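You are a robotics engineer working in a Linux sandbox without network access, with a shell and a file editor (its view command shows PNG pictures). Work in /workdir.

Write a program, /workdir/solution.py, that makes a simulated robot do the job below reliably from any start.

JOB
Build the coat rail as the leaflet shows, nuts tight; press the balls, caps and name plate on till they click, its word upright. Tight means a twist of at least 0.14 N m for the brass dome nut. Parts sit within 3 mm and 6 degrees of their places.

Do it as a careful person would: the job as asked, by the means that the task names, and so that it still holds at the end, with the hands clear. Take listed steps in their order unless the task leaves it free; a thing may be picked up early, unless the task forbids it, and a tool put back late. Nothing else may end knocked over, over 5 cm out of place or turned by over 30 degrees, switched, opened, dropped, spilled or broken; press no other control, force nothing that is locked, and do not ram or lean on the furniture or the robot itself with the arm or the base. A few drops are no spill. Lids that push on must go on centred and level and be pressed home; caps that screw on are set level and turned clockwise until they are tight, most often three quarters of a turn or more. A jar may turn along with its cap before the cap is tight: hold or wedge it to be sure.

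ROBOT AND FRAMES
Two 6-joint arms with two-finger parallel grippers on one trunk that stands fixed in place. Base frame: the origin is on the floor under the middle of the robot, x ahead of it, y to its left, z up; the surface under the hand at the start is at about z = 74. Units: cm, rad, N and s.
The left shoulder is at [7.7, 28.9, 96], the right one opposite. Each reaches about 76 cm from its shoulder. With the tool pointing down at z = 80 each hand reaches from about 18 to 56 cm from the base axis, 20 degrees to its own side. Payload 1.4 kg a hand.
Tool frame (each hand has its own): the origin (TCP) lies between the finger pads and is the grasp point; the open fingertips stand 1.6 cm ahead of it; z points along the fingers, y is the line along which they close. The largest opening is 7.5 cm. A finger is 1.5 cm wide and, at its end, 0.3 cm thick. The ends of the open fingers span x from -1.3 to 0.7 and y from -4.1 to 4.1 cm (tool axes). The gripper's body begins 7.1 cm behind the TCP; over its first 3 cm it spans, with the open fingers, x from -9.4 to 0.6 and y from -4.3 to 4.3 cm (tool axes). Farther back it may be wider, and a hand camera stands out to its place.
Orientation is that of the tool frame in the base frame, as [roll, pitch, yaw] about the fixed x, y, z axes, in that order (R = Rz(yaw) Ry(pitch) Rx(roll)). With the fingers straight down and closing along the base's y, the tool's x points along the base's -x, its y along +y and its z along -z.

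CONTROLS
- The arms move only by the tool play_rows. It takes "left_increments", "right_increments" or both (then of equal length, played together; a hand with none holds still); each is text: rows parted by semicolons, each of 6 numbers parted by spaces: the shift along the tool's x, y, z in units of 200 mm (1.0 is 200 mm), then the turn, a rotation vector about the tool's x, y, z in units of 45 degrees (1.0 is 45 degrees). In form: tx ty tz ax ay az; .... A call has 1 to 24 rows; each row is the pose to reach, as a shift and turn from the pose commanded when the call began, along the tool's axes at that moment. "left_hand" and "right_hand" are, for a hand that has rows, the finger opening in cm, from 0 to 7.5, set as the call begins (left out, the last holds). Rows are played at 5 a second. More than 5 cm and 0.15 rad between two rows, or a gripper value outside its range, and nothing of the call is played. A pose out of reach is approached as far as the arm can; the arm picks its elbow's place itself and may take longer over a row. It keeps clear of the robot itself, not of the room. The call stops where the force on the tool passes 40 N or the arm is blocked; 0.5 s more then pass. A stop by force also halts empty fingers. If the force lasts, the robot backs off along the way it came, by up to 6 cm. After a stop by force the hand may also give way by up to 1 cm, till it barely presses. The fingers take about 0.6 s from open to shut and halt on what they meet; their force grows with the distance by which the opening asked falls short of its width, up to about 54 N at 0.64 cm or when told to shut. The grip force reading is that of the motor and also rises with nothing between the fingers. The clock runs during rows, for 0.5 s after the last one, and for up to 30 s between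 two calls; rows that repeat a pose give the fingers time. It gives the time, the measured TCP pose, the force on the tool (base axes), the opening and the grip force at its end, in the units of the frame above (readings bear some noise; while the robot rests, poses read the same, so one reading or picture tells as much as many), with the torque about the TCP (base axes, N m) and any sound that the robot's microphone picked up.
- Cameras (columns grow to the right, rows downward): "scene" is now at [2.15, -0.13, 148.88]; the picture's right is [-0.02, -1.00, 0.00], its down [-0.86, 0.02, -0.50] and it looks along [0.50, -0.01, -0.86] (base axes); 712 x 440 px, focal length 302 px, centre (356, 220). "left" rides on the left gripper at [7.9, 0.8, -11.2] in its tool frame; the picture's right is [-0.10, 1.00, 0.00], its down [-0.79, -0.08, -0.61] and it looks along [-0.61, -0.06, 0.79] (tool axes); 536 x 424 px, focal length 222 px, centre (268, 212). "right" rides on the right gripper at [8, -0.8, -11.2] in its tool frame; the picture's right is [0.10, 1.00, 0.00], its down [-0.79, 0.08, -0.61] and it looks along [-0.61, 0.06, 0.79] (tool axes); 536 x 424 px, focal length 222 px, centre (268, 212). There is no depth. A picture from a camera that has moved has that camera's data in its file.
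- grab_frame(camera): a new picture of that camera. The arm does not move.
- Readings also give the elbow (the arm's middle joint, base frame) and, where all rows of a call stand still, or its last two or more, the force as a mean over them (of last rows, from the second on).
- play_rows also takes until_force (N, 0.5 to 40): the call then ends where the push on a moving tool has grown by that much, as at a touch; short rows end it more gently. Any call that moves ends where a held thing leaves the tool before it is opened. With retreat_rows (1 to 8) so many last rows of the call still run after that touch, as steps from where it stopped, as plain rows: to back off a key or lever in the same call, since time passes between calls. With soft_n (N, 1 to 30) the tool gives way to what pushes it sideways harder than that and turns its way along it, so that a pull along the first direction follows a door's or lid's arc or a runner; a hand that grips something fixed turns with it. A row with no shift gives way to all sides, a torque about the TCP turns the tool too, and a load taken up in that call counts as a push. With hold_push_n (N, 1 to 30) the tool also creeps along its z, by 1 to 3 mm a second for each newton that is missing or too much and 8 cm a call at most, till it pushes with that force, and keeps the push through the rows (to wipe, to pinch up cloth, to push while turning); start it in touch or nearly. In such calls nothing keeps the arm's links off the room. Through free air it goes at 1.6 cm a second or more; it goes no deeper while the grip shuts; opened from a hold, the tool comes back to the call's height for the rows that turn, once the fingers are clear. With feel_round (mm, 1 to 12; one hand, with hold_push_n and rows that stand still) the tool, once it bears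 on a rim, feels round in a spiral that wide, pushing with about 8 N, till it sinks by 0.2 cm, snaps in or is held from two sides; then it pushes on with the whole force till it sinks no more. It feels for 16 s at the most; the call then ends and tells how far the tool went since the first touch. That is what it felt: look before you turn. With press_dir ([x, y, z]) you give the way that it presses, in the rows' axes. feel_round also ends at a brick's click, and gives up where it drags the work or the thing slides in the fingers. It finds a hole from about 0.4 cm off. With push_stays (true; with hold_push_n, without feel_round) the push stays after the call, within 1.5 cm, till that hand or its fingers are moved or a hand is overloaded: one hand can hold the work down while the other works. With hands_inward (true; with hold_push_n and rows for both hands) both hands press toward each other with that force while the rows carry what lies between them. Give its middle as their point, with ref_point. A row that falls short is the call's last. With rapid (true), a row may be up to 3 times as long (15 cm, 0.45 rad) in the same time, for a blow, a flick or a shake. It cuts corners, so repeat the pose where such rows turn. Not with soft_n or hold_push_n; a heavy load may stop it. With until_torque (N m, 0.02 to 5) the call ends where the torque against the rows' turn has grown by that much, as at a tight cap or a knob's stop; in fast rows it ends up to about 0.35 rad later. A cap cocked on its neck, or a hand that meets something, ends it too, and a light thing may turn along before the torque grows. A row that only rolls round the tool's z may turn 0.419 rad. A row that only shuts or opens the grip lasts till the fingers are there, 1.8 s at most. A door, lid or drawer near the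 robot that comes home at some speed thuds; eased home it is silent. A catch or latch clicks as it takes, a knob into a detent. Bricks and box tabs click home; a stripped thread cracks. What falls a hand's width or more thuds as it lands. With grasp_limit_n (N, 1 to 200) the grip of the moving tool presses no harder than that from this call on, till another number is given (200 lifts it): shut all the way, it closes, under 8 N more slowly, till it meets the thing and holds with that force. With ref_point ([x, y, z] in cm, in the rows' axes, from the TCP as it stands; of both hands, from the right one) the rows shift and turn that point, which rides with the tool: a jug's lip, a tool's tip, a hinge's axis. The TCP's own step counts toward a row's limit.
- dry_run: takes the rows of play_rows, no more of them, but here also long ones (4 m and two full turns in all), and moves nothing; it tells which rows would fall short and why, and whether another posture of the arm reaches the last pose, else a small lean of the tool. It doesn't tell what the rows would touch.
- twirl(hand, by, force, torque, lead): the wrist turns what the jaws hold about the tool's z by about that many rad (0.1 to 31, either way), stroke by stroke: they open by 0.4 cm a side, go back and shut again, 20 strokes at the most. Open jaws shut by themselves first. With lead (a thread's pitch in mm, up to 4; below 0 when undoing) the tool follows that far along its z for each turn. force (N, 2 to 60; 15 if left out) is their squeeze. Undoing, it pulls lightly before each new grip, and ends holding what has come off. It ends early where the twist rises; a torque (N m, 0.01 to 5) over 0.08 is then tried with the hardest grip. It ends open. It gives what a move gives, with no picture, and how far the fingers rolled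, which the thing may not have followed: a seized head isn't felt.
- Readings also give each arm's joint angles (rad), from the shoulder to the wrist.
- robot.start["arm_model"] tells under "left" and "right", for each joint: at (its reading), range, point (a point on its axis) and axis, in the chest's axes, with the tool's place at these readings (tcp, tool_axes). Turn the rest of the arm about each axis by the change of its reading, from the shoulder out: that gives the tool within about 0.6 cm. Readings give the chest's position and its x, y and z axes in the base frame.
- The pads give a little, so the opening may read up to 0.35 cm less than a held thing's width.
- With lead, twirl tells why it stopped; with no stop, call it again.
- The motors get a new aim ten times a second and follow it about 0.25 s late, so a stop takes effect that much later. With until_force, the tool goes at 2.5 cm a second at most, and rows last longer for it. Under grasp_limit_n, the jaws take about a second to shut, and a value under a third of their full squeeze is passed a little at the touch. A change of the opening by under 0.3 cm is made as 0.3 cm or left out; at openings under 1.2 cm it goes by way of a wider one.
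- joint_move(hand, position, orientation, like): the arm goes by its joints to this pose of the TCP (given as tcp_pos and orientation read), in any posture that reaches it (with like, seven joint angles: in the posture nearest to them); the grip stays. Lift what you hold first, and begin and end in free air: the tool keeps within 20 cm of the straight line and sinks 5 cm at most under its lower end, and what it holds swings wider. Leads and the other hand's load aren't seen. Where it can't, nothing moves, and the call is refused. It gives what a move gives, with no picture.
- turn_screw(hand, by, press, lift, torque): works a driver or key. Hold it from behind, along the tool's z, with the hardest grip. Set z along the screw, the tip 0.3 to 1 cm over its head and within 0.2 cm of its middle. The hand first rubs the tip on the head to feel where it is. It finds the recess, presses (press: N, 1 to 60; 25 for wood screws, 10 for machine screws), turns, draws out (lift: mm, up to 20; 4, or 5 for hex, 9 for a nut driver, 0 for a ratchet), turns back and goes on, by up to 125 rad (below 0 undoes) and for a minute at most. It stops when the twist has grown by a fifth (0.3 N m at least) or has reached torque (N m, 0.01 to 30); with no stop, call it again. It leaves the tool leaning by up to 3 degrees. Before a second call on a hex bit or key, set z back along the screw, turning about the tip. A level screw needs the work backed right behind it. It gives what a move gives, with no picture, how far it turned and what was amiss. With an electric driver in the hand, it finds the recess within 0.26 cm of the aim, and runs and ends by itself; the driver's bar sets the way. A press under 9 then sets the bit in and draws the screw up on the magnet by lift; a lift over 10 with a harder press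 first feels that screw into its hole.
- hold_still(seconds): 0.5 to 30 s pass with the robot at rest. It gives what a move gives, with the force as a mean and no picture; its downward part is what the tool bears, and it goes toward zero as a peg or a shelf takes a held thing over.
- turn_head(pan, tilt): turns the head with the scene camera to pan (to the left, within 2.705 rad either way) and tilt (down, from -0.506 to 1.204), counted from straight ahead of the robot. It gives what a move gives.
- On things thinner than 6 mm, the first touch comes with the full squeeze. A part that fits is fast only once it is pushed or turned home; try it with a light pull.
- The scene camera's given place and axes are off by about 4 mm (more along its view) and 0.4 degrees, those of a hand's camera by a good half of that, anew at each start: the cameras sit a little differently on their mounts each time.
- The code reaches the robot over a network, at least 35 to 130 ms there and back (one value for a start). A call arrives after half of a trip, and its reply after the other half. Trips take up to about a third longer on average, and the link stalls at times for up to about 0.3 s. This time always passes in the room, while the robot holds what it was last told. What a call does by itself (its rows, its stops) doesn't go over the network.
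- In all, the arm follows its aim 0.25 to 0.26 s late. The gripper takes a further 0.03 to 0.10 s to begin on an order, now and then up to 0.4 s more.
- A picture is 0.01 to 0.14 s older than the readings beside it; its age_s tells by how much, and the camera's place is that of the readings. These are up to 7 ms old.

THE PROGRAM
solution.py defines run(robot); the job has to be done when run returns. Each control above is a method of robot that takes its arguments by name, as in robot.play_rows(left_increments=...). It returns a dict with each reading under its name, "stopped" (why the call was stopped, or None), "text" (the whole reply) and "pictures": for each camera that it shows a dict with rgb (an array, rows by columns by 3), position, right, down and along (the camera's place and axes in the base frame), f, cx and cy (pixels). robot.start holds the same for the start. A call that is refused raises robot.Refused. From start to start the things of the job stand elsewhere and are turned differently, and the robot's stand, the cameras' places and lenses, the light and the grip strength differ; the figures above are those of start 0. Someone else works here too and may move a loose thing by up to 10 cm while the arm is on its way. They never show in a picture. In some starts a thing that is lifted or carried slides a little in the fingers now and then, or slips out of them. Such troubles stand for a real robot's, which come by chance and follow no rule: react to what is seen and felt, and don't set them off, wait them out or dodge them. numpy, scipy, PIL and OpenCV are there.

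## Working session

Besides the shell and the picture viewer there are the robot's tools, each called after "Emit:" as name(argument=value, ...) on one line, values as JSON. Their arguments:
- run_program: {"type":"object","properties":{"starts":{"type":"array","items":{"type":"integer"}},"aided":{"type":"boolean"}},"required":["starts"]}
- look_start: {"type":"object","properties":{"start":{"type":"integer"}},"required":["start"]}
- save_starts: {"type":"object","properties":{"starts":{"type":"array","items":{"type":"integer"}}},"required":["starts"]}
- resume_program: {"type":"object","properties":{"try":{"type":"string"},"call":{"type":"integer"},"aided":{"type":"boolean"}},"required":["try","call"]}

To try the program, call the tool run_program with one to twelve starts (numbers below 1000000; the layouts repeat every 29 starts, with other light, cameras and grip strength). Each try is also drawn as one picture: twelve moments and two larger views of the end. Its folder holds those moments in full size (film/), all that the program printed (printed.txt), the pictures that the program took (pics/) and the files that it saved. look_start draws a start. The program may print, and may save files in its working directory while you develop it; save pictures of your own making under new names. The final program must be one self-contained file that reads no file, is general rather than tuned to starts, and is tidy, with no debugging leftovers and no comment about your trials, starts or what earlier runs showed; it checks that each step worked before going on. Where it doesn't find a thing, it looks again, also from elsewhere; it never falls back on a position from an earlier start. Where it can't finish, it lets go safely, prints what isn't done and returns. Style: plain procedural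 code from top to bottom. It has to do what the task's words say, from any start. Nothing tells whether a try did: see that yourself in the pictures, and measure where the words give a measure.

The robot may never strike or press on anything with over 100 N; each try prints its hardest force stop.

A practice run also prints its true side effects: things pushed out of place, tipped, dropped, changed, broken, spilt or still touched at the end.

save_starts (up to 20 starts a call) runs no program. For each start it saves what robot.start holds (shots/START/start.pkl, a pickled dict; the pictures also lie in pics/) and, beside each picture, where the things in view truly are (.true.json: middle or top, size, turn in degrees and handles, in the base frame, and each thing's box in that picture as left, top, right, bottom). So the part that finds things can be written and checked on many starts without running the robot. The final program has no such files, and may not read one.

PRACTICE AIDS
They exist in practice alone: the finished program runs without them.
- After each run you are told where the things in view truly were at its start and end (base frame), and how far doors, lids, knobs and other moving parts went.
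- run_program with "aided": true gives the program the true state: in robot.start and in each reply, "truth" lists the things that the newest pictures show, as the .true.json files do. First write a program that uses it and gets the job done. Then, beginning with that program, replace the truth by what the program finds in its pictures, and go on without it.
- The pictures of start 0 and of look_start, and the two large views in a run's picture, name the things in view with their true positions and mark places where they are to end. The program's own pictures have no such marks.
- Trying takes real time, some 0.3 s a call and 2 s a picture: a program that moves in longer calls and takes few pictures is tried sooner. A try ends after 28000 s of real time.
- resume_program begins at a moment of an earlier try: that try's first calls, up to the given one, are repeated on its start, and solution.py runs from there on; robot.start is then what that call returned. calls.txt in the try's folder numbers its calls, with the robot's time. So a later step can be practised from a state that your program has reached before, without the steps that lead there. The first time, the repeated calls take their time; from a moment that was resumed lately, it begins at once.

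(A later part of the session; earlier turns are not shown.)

```bash
cd /workdir/dev; cat m8_examine.py m90_plan.py
```

```text
# ------------------------------------------------- measuring a part closely

# The name plate's lettering, a sign to the millimetre.
WORD = np.pad([[".+#".index(sign) for sign in row] for row in """
.++++....++#++...+++#+..++#++++..+##+.
+#####..+#####+..+####+.+#####++#####+
##++##+.###+##+..+####+.+####+.+##+###
##..+#+.##+.+##..+####+...##+..+#+.+##
##..+#+.##+.+##..+#+##+...##+..+##+...
##..+++.##+.+##..##++##...##+..+###+..
##......##+.+##..##++##...##+...+###+.
##......##+.+##..##.+##...##+....+###.
##..+...##+.+##..##..##...##+.....+###
##..##+.##+.+##..##..##...##+..+++.+##
##..##+.##+.+##.+######+..##+..+##..##
##..##+.##+.+##.+######+..##+..+##..##
###+##+.+##+##+.+##..##+..##+..+##+###
+#####..+#####+.+##..##+..##+...#####+
.++++.....+#+...+++..+++..+++....+##+.
""".split()], ((1, 1), (2, 2))).ravel()
WORD_SPOTS = -level_grid(pose([0, 0, -1.0]), 0.8, 2.05, 0.1).reshape(-1, 3)


def word_misses(view, t):
    """How a picture differs from the lettering for poses of the name plate; 2 in squares is no likeness."""
    pixels = project(view, apply(t, WORD_SPOTS))
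    free = sample(view.free, pixels, cv2.INTER_NEAREST)[0]
    seen, wanted = (unit(free * (x - (free * x).sum(-1, keepdims=True) / max(free.sum(), 1)))
                    for x in (sample(view.colours[..., 1].copy(), pixels), -WORD))
    return seen - wanted


def fit_word(view, t, span):
    """Moves the name plate in its own plane till its lettering lies on that in a picture."""
    x, steps = np.zeros(3), np.diag([0.04, 0.04, 0.02])

    def moved(x):
        return t @ pose(x * [1, 1, 0], rot(2, x[..., 2]))

    for yaw in (0, -0.07, 0.07):
        tries = np.r_[[x], level_grid(pose([0, 0, yaw]), span, span, 0.12).reshape(-1, 3)]
        x = tries[(word_misses(view, moved(tries)) ** 2).sum(1).argmin()]
    for _ in range(5):
        misses = word_misses(view, moved(x + np.r_[0 * steps[:1], steps, -steps]))
        slopes = (misses[1:4] - misses[4:]) / (2 * steps.sum(1, keepdims=True))
        x = x - np.linalg.solve(slopes @ slopes.T + np.eye(3), slopes @ misses[0])
    return moved(x), 1 - (misses[0] ** 2).sum() / 2


def find_word(views, t):
    """The name plate's pose near this one, by its lettering, and how well that shows in each picture."""
    ways = [[fit_word(view, t @ pose(axes=rot(2, yaw)), 0.6) for view in views] for yaw in (0, np.pi)]
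    poses, quality = map(np.array, zip(*max(ways, key=lambda fits: sum(q for _, q in fits))))
    weights = ramp(quality, 0.5, 0.8) + 1e-6
    centres = apply(poses, UP)
    sights = unit(centres - [view.pose[:3, 3] for view in views])
    across = weights[:, None, None] * (1.002 * np.eye(3) - sights[:, None] * sights[..., None])
    centre = np.linalg.solve(across.sum(0), (across @ centres[..., None]).sum(0))[:, 0]
    axes = Rotation.from_matrix(poses[:, :3, :3]).mean(weights).as_matrix()
    return pose(centre - axes[:, 2], axes), quality


def outline(part):
    return [("china" if part.kind in ("ball", "name") else material(part), SHAPES[part.kind])]


def tilted(kind, middle, axis):
    """The pose of a round part with this middle and axis; its y axis lies level."""
    axes = rot(2, np.arctan2(axis[1], axis[0])) @ rot(1, np.arctan2(np.hypot(*axis[:2]), axis[2]))
    return pose(middle - axes @ MIDDLE[kind], axes)


def directions(n):
    """Evenly spread unit vectors, from straight up to straight down."""
    z, around = np.linspace(1, -1, n), np.arange(n) * 2.39996
    return np.c_[np.sqrt(1 - z * z) * np.cos(around), np.sqrt(1 - z * z) * np.sin(around), z]


def find_hole(views, middle):
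    """How plainly a ball shows its hole, and the direction from there to its top."""
    axes = directions(900)
    poses = np.array([tilted("ball", middle, axis) for axis in axes])
    total, weight = 0, 0.3
    for view in views:
        inner, outer = (sample(view.colours[..., 1].copy(), project(view, apply(poses, lathe(ring, n=8))))
                        for ring in ([(0.06, 0), (0.16, 0)], [(0.5, 0)]))
        facing = ramp(axes @ unit(middle - view.pose[:3, 3]), 0.25, 0.5)
        facing *= sample(view.free, project(view, poses[:, :3, 3]), cv2.INTER_NEAREST)
        total += facing * (1 - inner.mean(1) / (np.sort(outer)[:, 1] + 0.01))
        weight += facing
    return (total / weight).max(), axes[(total / weight).argmax()]


def locate_round(views, part, t):
    kind = part.kind
    upright, quality = fit(views, outline(part), t, [0.3, 0.3, 0.3, 1e-4, 1e-4, 1e-4])
    middle = apply(upright, MIDDLE[kind])
    plain, axis = find_hole(views, middle) if kind == "ball" else (0, None)
    tries = []
    for axis in [axis] if plain > 0.2 else directions(22):
        swing = 0.05 if plain > 0.2 else 0.3
        tries.append(fit(views, outline(part), tilted(kind, middle, axis), [0.2, 0.2, 0.2, swing, swing, swing], (4, 2.5, 2.5)))
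    t, best = max(tries, key=lambda pair: pair[1].mean())
    D.info = plain, quality.mean(), best.mean(), np.degrees(np.arccos(t[2, 2]))
    if plain <= 0.2 and (t[2, 2] > np.cos(0.2) or best.mean() < 1.08 * quality.mean()):
        return upright, quality
    return tilted(kind, apply(t, MIDDLE[kind]), t[:3, 2]), best


def locate(views, part):
    """A part's pose in pictures from a hand, and how well it fits each."""
    kind, middle = part.kind, apply(part.pose, MIDDLE[part.kind])
    name = outline(part)[0][0]
    sights = [(view, likeness_map(view, name)) for view in views]
    if kind in ROUND:
        return locate_round(views, part, match(sights, kind, tilted(kind, middle, UP), 1.25, 1.75)[1])
    tries = [match(sights, kind, pose(middle, rot(2, yaw)) @ shifted(part.pose, -middle), 1.25, 0.75) for yaw in (0, -0.15, 0.15)]
    if max(score for score, _ in tries) < 0.6:
        tries.append(search(sights, kind, project(views[0], middle), 2.5))
    t = max(tries, key=lambda pair: pair[0])[1]
    lean = 1e-4 if kind == "name" else 0.04
    t, quality = fit(views, outline(part), t, [0.4, 0.4, 0.4, lean, lean, 0.12], (8, 5, 3, 2.5))
    D.info = [round(score, 2) for score, _ in tries]
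    return find_word(views, t) if kind == "name" else (t, quality)


# ------------------------------------------------------------------- grips

# In the tool frame: where the pads meet a part, the fingers' corners, and spheres
# at the gripper's body and camera, which are the first to touch a floor.
PAD = np.array([-0.1, 0, 1.05])
TIPS = np.array([[0.7, 0, 1.6], [-0.9, 0, 1.6], [-1.3, 0, 1.2]])
BULK = np.array([[-9.4, 4.3, -5.5, 0.5], [-9.4, -4.3, -5.5, 0.5], [8.4, 0, -11.6, 2.4]])
# The turns about its own axis that leave a part as it is, clockwise.
TURNS = {"plate": pose(axes=rot(2, [0, np.pi])), "hook": pose()[None], "name": pose()[None],
         **{kind: pose(axes=rot(2, -np.radians(np.arange(0, 360, 10)))) for kind in ROUND}}


def tip_height(t):
    return apply(t, TIPS)[..., 2].min(-1)


def level_grip(t, floor):
    """Whether the fingers close level and the rest of the hand stays above a floor."""
    return ((apply(t, BULK[:, :3])[..., 2] - BULK[:, 3]).min(-1) > floor) & (np.abs(t[..., 2, 1]) < 0.2)


def grips_on(kind, contact, width, yaws, pitches, low=0.2, cost=0.0, final=True):
    """Grips round a point of a part, with the fingers at least low above whatever side it rests on."""
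    yaw, pitch = (np.radians(angles).ravel() for angles in np.meshgrid(yaws, pitches))
    t = pose(contact, pointing(yaw, pitch)) @ pose(-PAD)
    for rest in RESTS[kind]:
        lying = resting(kind, rest, np.zeros(3)) @ t
        rise = np.maximum(low - tip_height(lying), 0)
        t = shifted(t, np.outer(rise * level_grip(lying, -rise), rest[2]))
    grips = np.recarray(len(t), [("pose", float, (4, 4)), ("width", float), ("cost", float), ("final", bool)])
    grips.pose, grips.width, grips.cost = t, width, cost + 0.5 * np.minimum(np.abs(pitch - 0.2), 1)
    grips.final = final & level_grip(t, 0)
    return grips


def all_grips():
    steep, all_round = np.arange(-30, 51, 10), np.arange(-170, 181, 10)
    grips = {
        "plate": [grips_on("plate", [x, 0, 0.2], 3.36, [0], steep, low, abs(x) + cost)
                  for x in (0, -1, 1) for low, cost in ((-0.25, 0), (-0.03, 2.5))],
        "hook": [grips_on("hook", [-2.4, 0, 0.2], 1.8, [0, 180], steep, -0.03),
                 grips_on("hook", HOOK_TIP - [0, 0, 0.2], 1.2, np.arange(0, 360, 22.5), np.arange(-30, 141, 10), 0.1, 1, False)],
        "nut": [grips_on("nut", [0, 0, 0.65], 2.14, [0], all_round)],
        "ball": [grips_on("ball", [0, 0, 0.85], 2.2, [0], all_round, 0.25)],
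        "cap": [grips_on("cap", [0, 0, 0.5], 2.05, [0], all_round)],
        "name": [grips_on("name", [0, 0, 0.5], 5.54, [0, 180], all_round),
                 grips_on("name", [0, 0, 0.5], 2.6, [90, 270], steep)]}
    return {kind: np.concatenate(sets).view(np.recarray) for kind, sets in grips.items()}


GRIPS = all_grips()


def hand_room(tools, opening, boxes, heights=(0.3,), stride=1):
    """How clear the hand is at these heights above tool poses, with a margin round its bulk."""
    balls = hand_balls(opening)[::-stride]
    balls[:, 3] += 0.5 * ramp(balls[:, 2], -1, -10)
    return np.concatenate([clearance(shifted(tools[i:i + 400, None], np.outer(heights, UP)), balls, boxes, 0.6).min(1)
                           for i in range(0, len(tools), 400)])


def effort(hand, tools, widths, boxes, possible=True, rough=False):
    """How awkward it is to grip at these tool poses; infinite where it cannot be done."""
    cost = np.where(np.broadcast_to(possible, tools.shape[:-2]), 0.0, np.inf)
    for height in (0, 2.5):
        which = np.isfinite(cost)
        room = reach_room(hand, shifted(tools[which], height * UP))
        cost[which] += np.where(room > 0.04, 0.7 * ramp(room, 0.4, 0), np.inf)
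    for width in np.unique(widths):
        which = np.isfinite(cost) & (widths == width)
        if which.any():
            loose = hand_room(tools[which], width + 1.6, boxes, stride=3 if rough else 1)
            tight = loose if rough else hand_room(tools[which], width + 0.8, boxes, (0.3, 1.2, 2.4))
            cost[which] += np.where(tight > 0.12, 2 * ramp(loose, 0.25, -0.2), np.inf)
    return cost


def over(floor, tools):
    """Tool poses raised as far as their fingers would reach below a floor, and by how much."""
    rise = np.maximum(floor - tip_height(tools), 0)
    return shifted(tools, rise[..., None] * UP), rise


def free_strokes(cost):
    """For each turn of a hand about a nut, how many more steps it can go clockwise."""
    return np.cumprod([np.roll(np.isfinite(cost), -i, -1) for i in range(1, 19)], 0).sum(0)


def seat_effort(hand, kind, seat, grips, boxes):
    """The tool poses and costs of fitting a part, for each grip and each turn of the part."""
    tools = over(seat[2, 3], (seat @ TURNS[kind])[None] @ grips.pose[:, None])[0]
    cost = effort(hand, tools, grips.width[:, None], boxes, grips.final[:, None])
    if kind == "nut":
        strokes = free_strokes(cost)
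        cost += np.where(strokes >= 4, 14 / np.maximum(strokes, 1), np.inf)
    return tools, cost


def put_effort(hand, places, grips, boxes, rough=False):
    """The tool poses and costs of putting a part on the table, and how far it is left to drop."""
    tools, drop = over(TABLE, places[..., None, :, :] @ grips.pose)
    cost = effort(hand, tools, grips.width, boxes, (drop < 0.33) & level_grip(tools, TABLE), rough)
    return tools, cost + 3 * drop, drop


def free_spots(kind, boxes):
    """Well spread places on the table that have room for a part, and how crowded they are."""
    size = np.linalg.norm((np.concatenate(SHAPES[kind]) - MIDDLE[kind])[:, :2], axis=1).max()
    spots = level_grid(pose([44, 0, TABLE]), 21, 66, 1.5).reshape(-1, 3)
    distance = np.hypot(spots[:, 0] - 6, np.abs(spots[:, 1]) - 30)
    spots = spots[on_table(spots, size + 3) & (distance < 56)]
    room = clearance(pose(spots + 0.3 * UP), np.zeros((1, 4)), boxes[1:], size + 6) - size
    liking, chosen = room - 0.03 * np.abs(spots[:, 1]) - 0.05 * spots[:, 0] + W.rng.random(len(room)) * W.whim, []
    liking[room < 1.5] = -np.inf
    while np.isfinite(liking.max()) and len(chosen) < 30:
        chosen.append(liking.argmax())
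        spacing = 5 if abs(spots[chosen[-1], 1]) < 15 else 9
        liking[np.linalg.norm(spots - spots[chosen[-1]], axis=1) < spacing] = -np.inf
    return spots[chosen], ramp(room[chosen], 6, 1)


def staging(part, to_seat, boxes):
    """Ways of putting a part down to take it anew, till it is in a grip that suits its seat.

    Returns the poses on the table, the cost from each on, and the cost from each hand and grip on."""
    kind, grips = part.kind, GRIPS[part.kind]
    overturned = part.pose[2, 2] < 0.4 and kind not in ("plate", "hook")
    rests, leans = (np.array(RESTS[kind]), np.array([0, 0.22, -0.22])) if overturned else (np.eye(3)[None], np.zeros(1))
    axes = rot(2, np.radians(np.arange(0, 360, 30))) @ rot(1, leans)[:, None] @ rests[:, None, None]
    spots, crowding = free_spots(kind, boxes)
    places = resting(kind, axes, spots[:, None, None, None])
    # The axes are hand, spot, rest, lean, yaw and grip.
    put, drop = map(np.array, zip(*[put_effort(hand, places, grips, boxes, True)[1:] for hand in SIDE]))
    take = np.where(drop < 0.06, put + grips.cost, np.inf)[:, :, :, :1]
    to_put = np.full(to_seat.shape, np.inf)
    for _ in range(4):
        onward = np.where(rests[:, 2:, 2] > 0.9, np.minimum(to_seat, to_put)[:, None], to_put[:, None])
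        rest_of_way = (take + onward[:, None, :, None, None]).min((0, 5))
        if kind in ROUND:
            standing = np.abs(rests[:, 2, 2]) > 0.9
            rest_of_way[:, standing] = rest_of_way[:, standing].min(-1, keepdims=True)
        rest_of_way = rest_of_way + 2.5 + crowding[:, None, None, None] + 3 * np.abs(leans)[:, None]
        to_put = (put + rest_of_way[..., None]).min((1, 2, 3, 4))
    return places.reshape(-1, 4, 4), rest_of_way.ravel(), to_put


def stands_level(part):
    """Whether a part is upright on something flat, and so fit to go straight to its seat."""
    middle = apply(part.pose, MIDDLE[part.kind])
    return (part.pose[2, 2] > 0.995 and abs(part.pose[2, 3] - floor_under(part.kind, middle)) < 0.45
            and (part.kind == "plate" or not within(middle, W.rack, np.add(RACK, 0.8))))


def plan(part, seat, hands):
    """The best way to take a part with one of these hands; with no seat it is only to be put aside.

    The plan's places are None if the part can go straight to its seat."""
    kind, grips, boxes = part.kind, GRIPS[part.kind], obstacles(part)
    lowest = apply(part.pose, np.concatenate(SHAPES[kind]))[:, 2].min()
    sunk = np.clip(floor_under(kind, apply(part.pose, MIDDLE[kind])) - lowest, 0, 0.3) * UP
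    poses = part.pose @ TURNS[kind]
    tools = shifted(poses, sunk)[:, None] @ grips.pose
    near = boxes + (boxes_of(SHAPES[kind], shifted(part.pose, sunk), 0.9) if kind == "hook" else [])
    take = np.array([effort(hand, tools, grips.width, near, level_grip(tools, TABLE) & (hand in hands)) for hand in SIDE])
    take += grips.cost + 4 * np.abs(tools[..., 2, 1]) + W.rng.random(take.shape) * W.whim
    if not np.isfinite(take).any():
        return None
    to_seat, total = np.zeros((2, len(grips))), np.full(take.shape, np.inf)
    if seat is not None:
        to_seat = np.array([seat_effort(hand, kind, seat, grips, boxes)[1].min(1) for hand in SIDE])
        total = take + to_seat[:, None] if stands_level(part) else total
    places = onward = None
    if not total.min() < take.min() + to_seat.min() + 2.5:
        *ways, to_put = staging(part, to_seat, boxes)
        if (take + to_put[:, None]).min() < total.min():
            total, (places, onward) = take + to_put[:, None], ways
    if not np.isfinite(total.min()):
        return None
    hand, turned, grip = np.unravel_index(total.argmin(), total.shape)
    width = grips.width[grip]
    roomy = hand_room(tools[turned, grip][None], width + 1.6, near, (0.3, 1.2, 2.4))[0] > 0.15
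    return SimpleNamespace(hand=list(SIDE)[hand], pose=poses[turned], grip=grips[grip:grip + 1].copy(), cost=total.min(),
                           opening=width + (1.5 if roomy else 0.85), places=places, onward=onward)
```

```bash
cd /workdir/dev; cat m91_handle.py m92_seat.py m93_run.py d_head.py y4.py build.sh
```

```text
# ------------------------------------------------- taking and putting down

def middle_of(part):
    return apply(part.pose, MIDDLE[part.kind])


def without(parts, part):
    return [one for one in parts if one is not part]


def nearest_hand(point):
    return min(SIDE, key=lambda hand: np.linalg.norm(point - arm_base(hand)))


def sweep(kind, colour):
    """Looks for a part with the hands' cameras, from the table's front edge on."""
    for spot in level_grid(W.table @ pose([-13, -4, 0]), 20, 63, 18).reshape(-1, 3):
        hand = nearest_hand(spot)
        try:
            travel(hand, viewpoints(hand, spot + 5 * UP, 1, 4.0)[0], 4.0)
        except Trouble:
            continue
        view = prepare(grab(hand))
        found = [part for part in find_all(view, kind, colour, 0)
                 if part.score > 0.5 and np.linalg.norm(middle_of(part) - spot) < 22]
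        if found:
            return found[:1]
    return []


def look_for(kind, colour):
    """The loose parts of a kind, looked for from the head and then from nearer by."""
    W.parts = find_parts(look_from_head())
    found = [part for part in W.parts if (part.kind, part.colour) == (kind, colour)]
    if not found:
        found = sweep(kind, colour)
        W.parts += found
    if not found:
        W.mirages = []
        raise Trouble("no loose %s is to be seen" % kind)
    return found


def examine(part, hand):
    """Measures a part and its near neighbours with a hand's camera."""
    D.tag = "examine"
    views = look_round(hand, middle_of(part), 3, 4.0)
    t, quality = locate(views, part)
    note("examine", hand, material(part), middle_of(part), "->", apply(t, MIDDLE[part.kind]), "tilt %.0f yaw %.0f" % (np.degrees(np.arccos(min(t[2, 2], 1))), np.degrees(yaw_of(t))), quality); truth(t, part.kind)
    if np.median(quality) < (0.5 if part.kind == "name" else 0.15):
        W.mirages.append(part)
        raise Trouble("a %s is not where it was seen" % part.kind)
    part.pose = t
    for neighbour in without(W.parts, part):
        if neighbour.kind in ROUND and np.linalg.norm(middle_of(neighbour) - middle_of(part)) < 7:
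            t, quality = locate(views, neighbour)
            if np.median(quality) > 0.2:
                neighbour.pose = t


def as_seen(view, models, t):
    """A known pose as one more picture shows it: the first joint's backlash shifts it sideways."""
    across = rot(2, view.q[0])
    t, quality = fit([view], models, t, [0.04, 0.15, 0.04, 1e-4, 1e-4, 0.003], (5, 3, 2.5), across, 0)
    return t, quality[0]


def holds():
    """Whether the part that was taken is still between the fingers."""
    return W.held is not None and gap(W.held.hand) > W.held.gap - 0.3


def look_at_held():
    """Takes a picture and measures how the held part sits in the fingers."""
    part = W.held
    view = prepare(grab(part.hand))
    across = rot(2, yaw_of(view.tool @ pose(axes=rot(2, np.pi / 2))) + np.pi / 2)
    spread = [0.06, 0.04, 0.2, 0.01, 0.015 if part.kind in ROUND else 0.04, 1e-4 if part.kind in ROUND else 0.015]
    t, quality = fit([view], outline(part), view.tool @ part.taken, spread, (7, 4, 2.5), across, 0)
    note("   held", across.T @ (t - view.tool @ part.taken)[:3, 3], across.T @ turn_of(t[:3, :3] @ (view.tool @ part.taken)[:3, :3].T), quality, gap(part.hand))
    if not holds() or quality[0] < 0.12:
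        raise Trouble("the %s has slipped" % part.kind)
    part.in_hand = inverse(view.tool) @ t
    view.free &= 1 - paint(view, SHAPES[part.kind], t, 3)
    return view


def lift(hand, by, opening=None):
    """Moves a hand straight up, as far as it reaches."""
    path = line(aimed(hand), shifted(aimed(hand), by * UP), 0.9)
    path = path[np.cumprod(joint_room(motors_for(hand, path)) > 0) > 0]
    return len(path) > 0 and play(hand, path, opening, free=False)


def let_go(hand, opening):
    play(hand, [aimed(hand)], opening, free=False)
    W.held = None
    lift(hand, 3)


def pick(part, way):
    hand, grip, width = way.hand, way.grip.pose[0], way.grip.width[0]
    travel(hand, shifted(way.pose @ grip, 2.3 * UP), way.opening)
    D.tag = "over"
    t, quality = as_seen(prepare(grab(hand)), outline(part), way.pose)
    note("   over", (t - way.pose)[:3, 3], quality)
    if quality < 0.12:
        raise Trouble("a %s has moved" % part.kind)
    target = t @ grip
    before = force(hand)
    if not play(hand, line(aimed(hand), shifted(target, 0.3 * UP), 0.7)) or force(hand)[2] > before[2] + 9:
        raise Trouble("the fingers met something")
    play(hand, [target])
    settle(hand, target, 0.1, PAD, 3)
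    note("   down", apply(tool(hand), PAD) - apply(target, PAD), force(hand) - before)
    play(hand, [aimed(hand)] * 2, 0, free=False)
    part.hand, part.gap, part.opening = hand, gap(hand), way.opening
    # The fingers draw the part to the middle between them.
    grip = inverse(t) @ tool(hand)
    part.taken = part.in_hand = inverse(grip @ pose([0, (inverse(grip) @ way.grip.pose[0])[1, 3], 0]))
    note("   shut", gap(hand), width)
    if not -0.6 < gap(hand) - width < 0.3:
        let_go(hand, way.opening)
        raise Trouble("the fingers missed a %s" % part.kind)
    W.held, W.parts = part, without(W.parts, part)
    part.grip = way.grip
    lift(hand, 3.5)
    D.tag = "lifted"
    look_at_held()


def put_down(places, onward):
    """Puts the held part on the table in the best of these poses."""
    part, hand = W.held, W.held.hand
    part.grip.pose = inverse(part.in_hand)
    tools, cost, drop = put_effort(hand, places, part.grip, obstacles())
    best = np.argmin(cost[:, 0] + onward)
    if not np.isfinite(cost[best, 0] + onward[best]):
        raise Trouble("there is no room to put a %s down" % part.kind)
    target = tools[best, 0]
    note("   put", places[best, :3, 3], "tilt %.0f" % np.degrees(np.arccos(min(places[best, 2, 2], 1))), cost[best, 0], onward[best], drop[best, 0])
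    travel(hand, shifted(target, 2 * UP))
    before = force(hand)
    play(hand, line(aimed(hand), shifted(target, 0.4 * UP), 0.7))
    play(hand, [shifted(target, -0.1 * UP)], free=False)
    note("   landed", (tool(hand) - target)[:3, 3], force(hand) - before)
    if not holds():
        raise Trouble("the %s has slipped" % part.kind)
    let_go(hand, part.grip.width[0] + 1.4)
    part.pose = places[best]
    W.parts.append(part)


def fetch(part, seat):
    """Takes a part, by way of the table if need be, till it is held fit for its seat."""
    hand = nearest_hand(seat[:3, 3])
    if np.linalg.norm((middle_of(part) - arm_base(hand))[:2]) > 62:
        hand = nearest_hand(middle_of(part))
    for _ in range(7):
        examine(part, hand)
        way = plan(part, seat, SIDE)
        if way is not None and way.hand != hand:
            hand = way.hand
            examine(part, hand)
            way = plan(part, seat, [hand])
        if way is None:
            raise Trouble("a %s cannot be gripped" % part.kind)
        note("plan", way.hand, "direct" if way.places is None else "staged", way.cost, way.opening, desc(way.pose @ way.grip.pose[0]), way.grip.width)
        pick(part, way)
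        if way.places is None:
            return
        put_down(way.places, way.onward)
        way = plan(part, seat, SIDE)
        hand = way.hand if way else hand
    raise Trouble("a %s cannot be turned upright" % part.kind)


# ---------------------------------------------------------------- the seats

# Where on its station each kind of part sits (x, z), and how far it goes down over its stud, pin or clip.
SEATS = {"plate": (0.5, 0, 1.52), "hook": (STUD_X, 0.4, 1.12), "nut": (STUD_X, 0.83, 0.69),
         "ball": (0, 0, 0.75), "cap": (0, 0, 0.34), "name": (0, 0, 0.24)}


def fitted(kind, index):
    return next((part for part in W.fitted if (part.kind, part.index) == (kind, index)), None)


def on_rail(kind, index):
    """A seat's pose in the rail's frame."""
    if kind == "ball":
        return fitted("hook", index).on_rail @ pose(HOOK_TIP)
    return pose([SEATS[kind][0], {"cap": SCREWS, "name": [0]}.get(kind, STATIONS)[index], SEATS[kind][1]])


def landmarks(y, span):
    """The bare steel and the nuts and caps near a place along the rail."""
    steel = []
    for piece in STEEL:
        at, level = piece.mean(0), 0
        for part in W.fitted:
            if part.kind != "ball" and abs(part.on_rail[1, 3] - at[1]) < 1:
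                level = max(level, {"plate": 0.4, "hook": 0.83}.get(part.kind, 9))
        if abs(at[1] - y) < span and piece[:, 2].max() > level + 0.2:
            steel.append(np.c_[piece[:, :2], np.maximum(piece[:, 2], level), piece[:, 2] > level])
    parts = [(part.kind, [apply(on_rail(part.kind, part.index), SHAPES[part.kind][0])]) for part in W.fitted
             if part.kind in ("nut", "cap") and abs(part.on_rail[1, 3] - y) < span]
    return parts + ([("steel", steel)] if steel else [])


def look_at_rail(hand, local, count, opening=None):
    """Pictures of a place on the rail, freed of the first joint's backlash; the rail is measured anew."""
    views = []
    for t in viewpoints(hand, apply(W.rail @ local, 0.7 * UP), count, opening):
        travel(hand, t, opening)
        views.append(look_at_held() if W.held else prepare(grab(hand)))
    t, _ = fit(views, landmarks(0, 30), W.rail, [0.4, 0.4, 0.2, 0.002, 0.002, 0.015], (12, 7, 4, 2.5))
    t, quality = fit(views, landmarks(local[1, 3], 13), t, [0.15, 0.15, 0.1, 0.001, 0.001, 0.005], (3, 2.5))
    note("   rail", (inverse(W.rail) @ t)[:3, 3], yaw_of(t) - yaw_of(W.rail), quality, np.array([v.swivel for v in views]) * 1e3)
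    if np.median(quality) < 0.12:
        raise Trouble("the rail cannot be made out")
    for view in views:
        view.pose = pose(arm_base(hand), rot(2, view.swivel)) @ shifted(view.pose, -arm_base(hand))
    W.rail = t
    for part in W.fitted:
        part.pose = t @ part.on_rail
    return views


def hover(index):
    """Brings the held part just over its seat by sight.  Returns the seat as the hand sees it."""
    part, hand, kind = W.held, W.held.hand, W.held.kind
    local = on_rail(kind, index)
    D.tag = "side"
    views = look_at_rail(hand, local, 3)
    models, frame = landmarks(local[1, 3], 13), W.rail
    if kind == "ball":
        models = [("hook", SHAPES["hook"][1:])]
        frame = fit(views, models, fitted("hook", index).pose, [0.1, 0.1, 0.1, 0.01, 0.01, 0.03], (4, 2.5), slack=0.0005)[0]
        tip = [("hook", [np.c_[SHAPES["hook"][-1], SHAPES["hook"][-1][:, 2] > 5.5]]), ("hook", [np.c_[HOOK_PIN, HOOK_PIN[:, 2] > 6.1]])]
        tip, quality = fit(views, tip, frame, [0.06, 0.06, 0.06, 1e-4, 1e-4, 1e-4], (3, 2.5), slack=0.0005)
        note("   tip", apply(inverse(W.rail), apply(frame, HOOK_TIP)), (tip - frame)[:3, 3], quality)
        local = inverse(frame) @ pose(apply(tip, HOOK_TIP))
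    part.grip.pose = inverse(part.in_hand)
    cost = seat_effort(hand, kind, frame @ local, part.grip, obstacles())[1][0]
    if not np.isfinite(cost.min()):
        raise Trouble("the %s is not held fit for its seat" % kind)
    local = local @ TURNS[kind][cost.argmin()]
    rise = (SEATS[kind][2] + 0.4) * UP
    travel(hand, shifted(frame @ local, rise + UP) @ inverse(part.in_hand))
    play(hand, [shifted(frame @ local, rise) @ inverse(part.in_hand)])
    points = [[-1.2, 0, 0], [1.2, 0, 0]] if kind == "plate" else [[-2.4, 0, 0], [0, 0, 0]] if kind == "hook" else [[0, 0, 0]]
    D.tag = "hover"
    for tries in range(12):
        seen, quality = as_seen(look_at_held(), models, frame)
        miss = apply(tool(hand) @ part.in_hand, points) - apply(seen @ local, points) - rise
        note("   hover", miss.ravel(), (seen - frame)[:3, 3], quality, desc(tool(hand)))
        if np.linalg.norm(miss * [1, 1, 0.2], axis=1).max() < 0.05 + 0.008 * tries:
            break
        play(hand, [shifted(seen @ local, rise) @ inverse(part.in_hand)])
    return seen @ local


def height_over(seat):
    return (tool(W.held.hand) @ W.held.in_hand)[2, 3] - seat[2, 3]


def lower(seat, least, push):
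    """Lowers the held part step by step till it meets this force or is told that far over its seat."""
    hand = W.held.hand
    start, free = aimed(hand), force(hand)[2]
    for down in np.arange(0.2, height_over(seat) - least + 0.1, 0.2):
        play(hand, [shifted(start, -down * UP)], free=False)
        note("   lower", down, (tool(hand) @ W.held.in_hand - seat)[:3, 3], force(hand), force(hand)[2] - free)
        if force(hand)[2] > free + push:
            break
    return height_over(seat)


def slide_on(seat):
    part = W.held
    height = lower(seat, -0.2, 6)
    D.tag = "down"; look_at_held()
    let_go(part.hand, part.grip.width[0] + 1.2)


def check(part, index):
    """Looks whether a part sits in its place, and counts it as fitted."""
    local = on_rail(part.kind, index)
    D.tag = "check"
    views = look_at_rail(part.hand, local, 3, 4.0)
    spin = 1e-4 if part.kind in ROUND else 0.05
    t, quality = fit(views, outline(part), W.rail @ local, [0.3, 0.3, 0.3, 0.03, 0.03, spin], (7, 4, 2.5), slack=0.0005)
    off = inverse(W.rail @ local) @ t
    note("check", part.kind, index, off[:3, 3], turn_of(off[:3, :3]), quality); truth(t, part.kind)
    if np.median(quality) < 0.12 or np.abs(off[:3, 3]).max() > 0.3 or np.abs(turn_of(off[:3, :3])).max() > 0.09:
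        raise Trouble("the %s does not sit in its place" % part.kind)
    part.index, part.pose, part.on_rail = index, t, local @ off
    W.fitted.append(part)


# ------------------------------------------------------------------ the job

def recover():
    """Frees the hand after a mishap; what it still holds goes on the table."""
    hand = W.working
    if hand is None:
        return
    if not holds():
        W.held = None
    lift(hand, 3)
    if W.held:
        part = W.held
        spots, crowding = free_spots(part.kind, obstacles())
        rests = rot(2, np.radians(np.arange(0, 360, 15)))[:, None] @ np.array(RESTS[part.kind])
        places = resting(part.kind, rests, spots[:, None, None])
        put_down(places.reshape(-1, 4, 4), (crowding[:, None, None] - places[..., 2, 2]).ravel())


def fit_part(kind, colour, index):
    seat = W.rail @ on_rail(kind, index)
    found = look_for(kind, colour)
    part = min(found, key=lambda one: np.linalg.norm(middle_of(one) - seat[:3, 3]) + 60 * W.whim * W.rng.random())
    fetch(part, seat)
    seat = hover(index)
    checkpoint("hover %s %d" % (kind, index))
    slide_on(seat)
    check(part, index)


import pickle, time, os, sys, traceback
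np.set_printoptions(precision=3, suppress=True, linewidth=200)
D = SimpleNamespace(calls=0, log=None, views=[], t0=time.time())


def note(*a):
    if D.log is None:
        D.log = open("log.txt", "a") if "/runs/" in os.getcwd() else sys.stdout
    clock = W.reply["clock"] if hasattr(W, "reply") else 0
    print("[%d %.0f]" % (D.calls, clock), *[("%.3f" % x if isinstance(x, float) else x) for x in a], file=D.log, flush=True)


class _Proxy:
    def __init__(self, robot):
        self._r, self.start, self.Refused = robot, robot.start, robot.Refused

    def __getattr__(self, name):
        f = getattr(self._r, name)

        def call(**k):
            r = f(**k)
            D.calls += 1
            ex = [l for l in r["text"].split("\n") if not l.startswith(("clock", "left_", "right_", "chest", "head pan", "left joints allow", "right joints allow", "taken", "hardest press", "stops so far"))]
            if ex and name != "grab_frame":
                note("   >>", name, {a: b for a, b in k.items() if "increments" not in a}, ex)
            if r.get("truth"):
                D.truth = r["truth"]
            return r
        return call


_grab = grab


def grab(camera):
    v = _grab(camera)
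    v.n = len(D.views)
    v.tag = getattr(D, "tag", "")
    v.truth = getattr(D, "truth", None)
    D.views.append({k: x for k, x in vars(v).items() if k != "rgb"})
    v.errors = D.views[-1]["errors"] = dict(W.errors)
    return v


def desc(t):
    return 'yaw %.0f pitch %.0f' % (np.degrees(np.arctan2(-t[0, 1], t[1, 1])), np.degrees(np.arctan2(-t[2, 0], -t[2, 2])))


def truth(t, kind):
    c = apply(t, MIDDLE[kind])
    T = [a for a in getattr(D, "truth", None) or [] if dict(plate="back", name="name").get(kind, kind) in a["name"]]
    if T:
        a = min(T, key=lambda a: np.linalg.norm(a["centre"] - c))
        note("      truth", a["centre"], "err", (c - a["centre"]).round(2), "yaw", a["yaw"], "tilt", a["tilt"])


def checkpoint(name):
    os.makedirs("ck", exist_ok=True)
    state = {k: x for k, x in vars(W).items() if k not in ("robot", "reply")}
    state["reply"] = {k: x for k, x in W.reply.items() if k != "pictures"}
    pickle.dump(state, open("ck/%d.pkl" % D.calls, "wb"))
    note("CHECKPOINT", name, "call", D.calls, "cpu %.0f real %.0f" % (time.process_time(), time.time() - D.t0))


def restore(robot, run, call):
    near = max(c for c in (int(f[:-4]) for f in os.listdir("/workdir/runs/%s/ck" % run)) if c <= call)
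    W.rng, W.whim, W.mirages = np.random.default_rng(0), 0.0, []
    vars(W).update(pickle.load(open("/workdir/runs/%s/ck/%d.pkl" % (run, near), "rb")))
    W.robot = robot
    if "left_tcp_pos" in robot.start:
        was, W.reply = W.reply, robot.start
        for hand in SIDE:
            if near != call or np.abs(np.subtract(was[hand + "_tcp_pos"], W.reply[hand + "_tcp_pos"])).max() > 0.4:
                W.aim[hand] = read_pose(hand)
    D.calls = call


def harness(robot, main):
    try:
        main(_Proxy(robot))
    except Exception:
        note(traceback.format_exc())
        print("CRASH", traceback.format_exc()[-300:])
    finally:
        pickle.dump(D.views, open("views.pkl", "wb"))
        note("END cpu %.0f real %.0f" % (time.process_time(), time.time() - D.t0))


def load_views(run, which=None):
    import glob
    meta = pickle.load(open("/workdir/runs/%s/views.pkl" % run, "rb"))
    files = [f for f in sorted(glob.glob("/workdir/runs/%s/pics/*.png" % run), key=lambda f: int(os.path.basename(f).split("_")[0])) if not os.path.basename(f).startswith("000")]
    files = files[len(files) - len(meta):]
    out = []
    for i, (m, f) in enumerate(zip(meta, files)):
        if which is None or i in which:
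            v = SimpleNamespace(**m)
            v.rgb, v.file = cv2.imread(f)[:, :, ::-1].copy(), f
            out.append(v)
    return out


def load_state(run, call=None):
    W.rng, W.whim, W.mirages = np.random.default_rng(0), 0.0, []
    calls = sorted(int(f[:-4]) for f in os.listdir("/workdir/runs/%s/ck" % run))
    vars(W).update(pickle.load(open("/workdir/runs/%s/ck/%d.pkl" % (run, calls[0] if call is None else calls[call] if call < 0 else call), "rb")))

def main(robot):
    begin(robot)
    calibrate()
    colours = read_leaflet(look_from_head())
    note(colours)
    for kind in ("plate", "hook"):
        for index in range(4):
            for attempt in range(3):
                W.whim = 0.4 * attempt
                try:
                    fit_part(kind, colours[index] if kind == "plate" else None, index)
                    break
                except Trouble as e:
                    note("TROUBLE", e)
                    recover()
            checkpoint("done %s %d" % (kind, index))
    park()
    checkpoint("hooks")

def run(robot):
    harness(robot, main)
#!/bin/bash
# build.sh main.py : dev build with harness
cd /workdir/dev; cat m[0-9]*.py d_head.py $1 > /workdir/solution.py; cat m[0-9]*.py d_head.py > lib.py
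```

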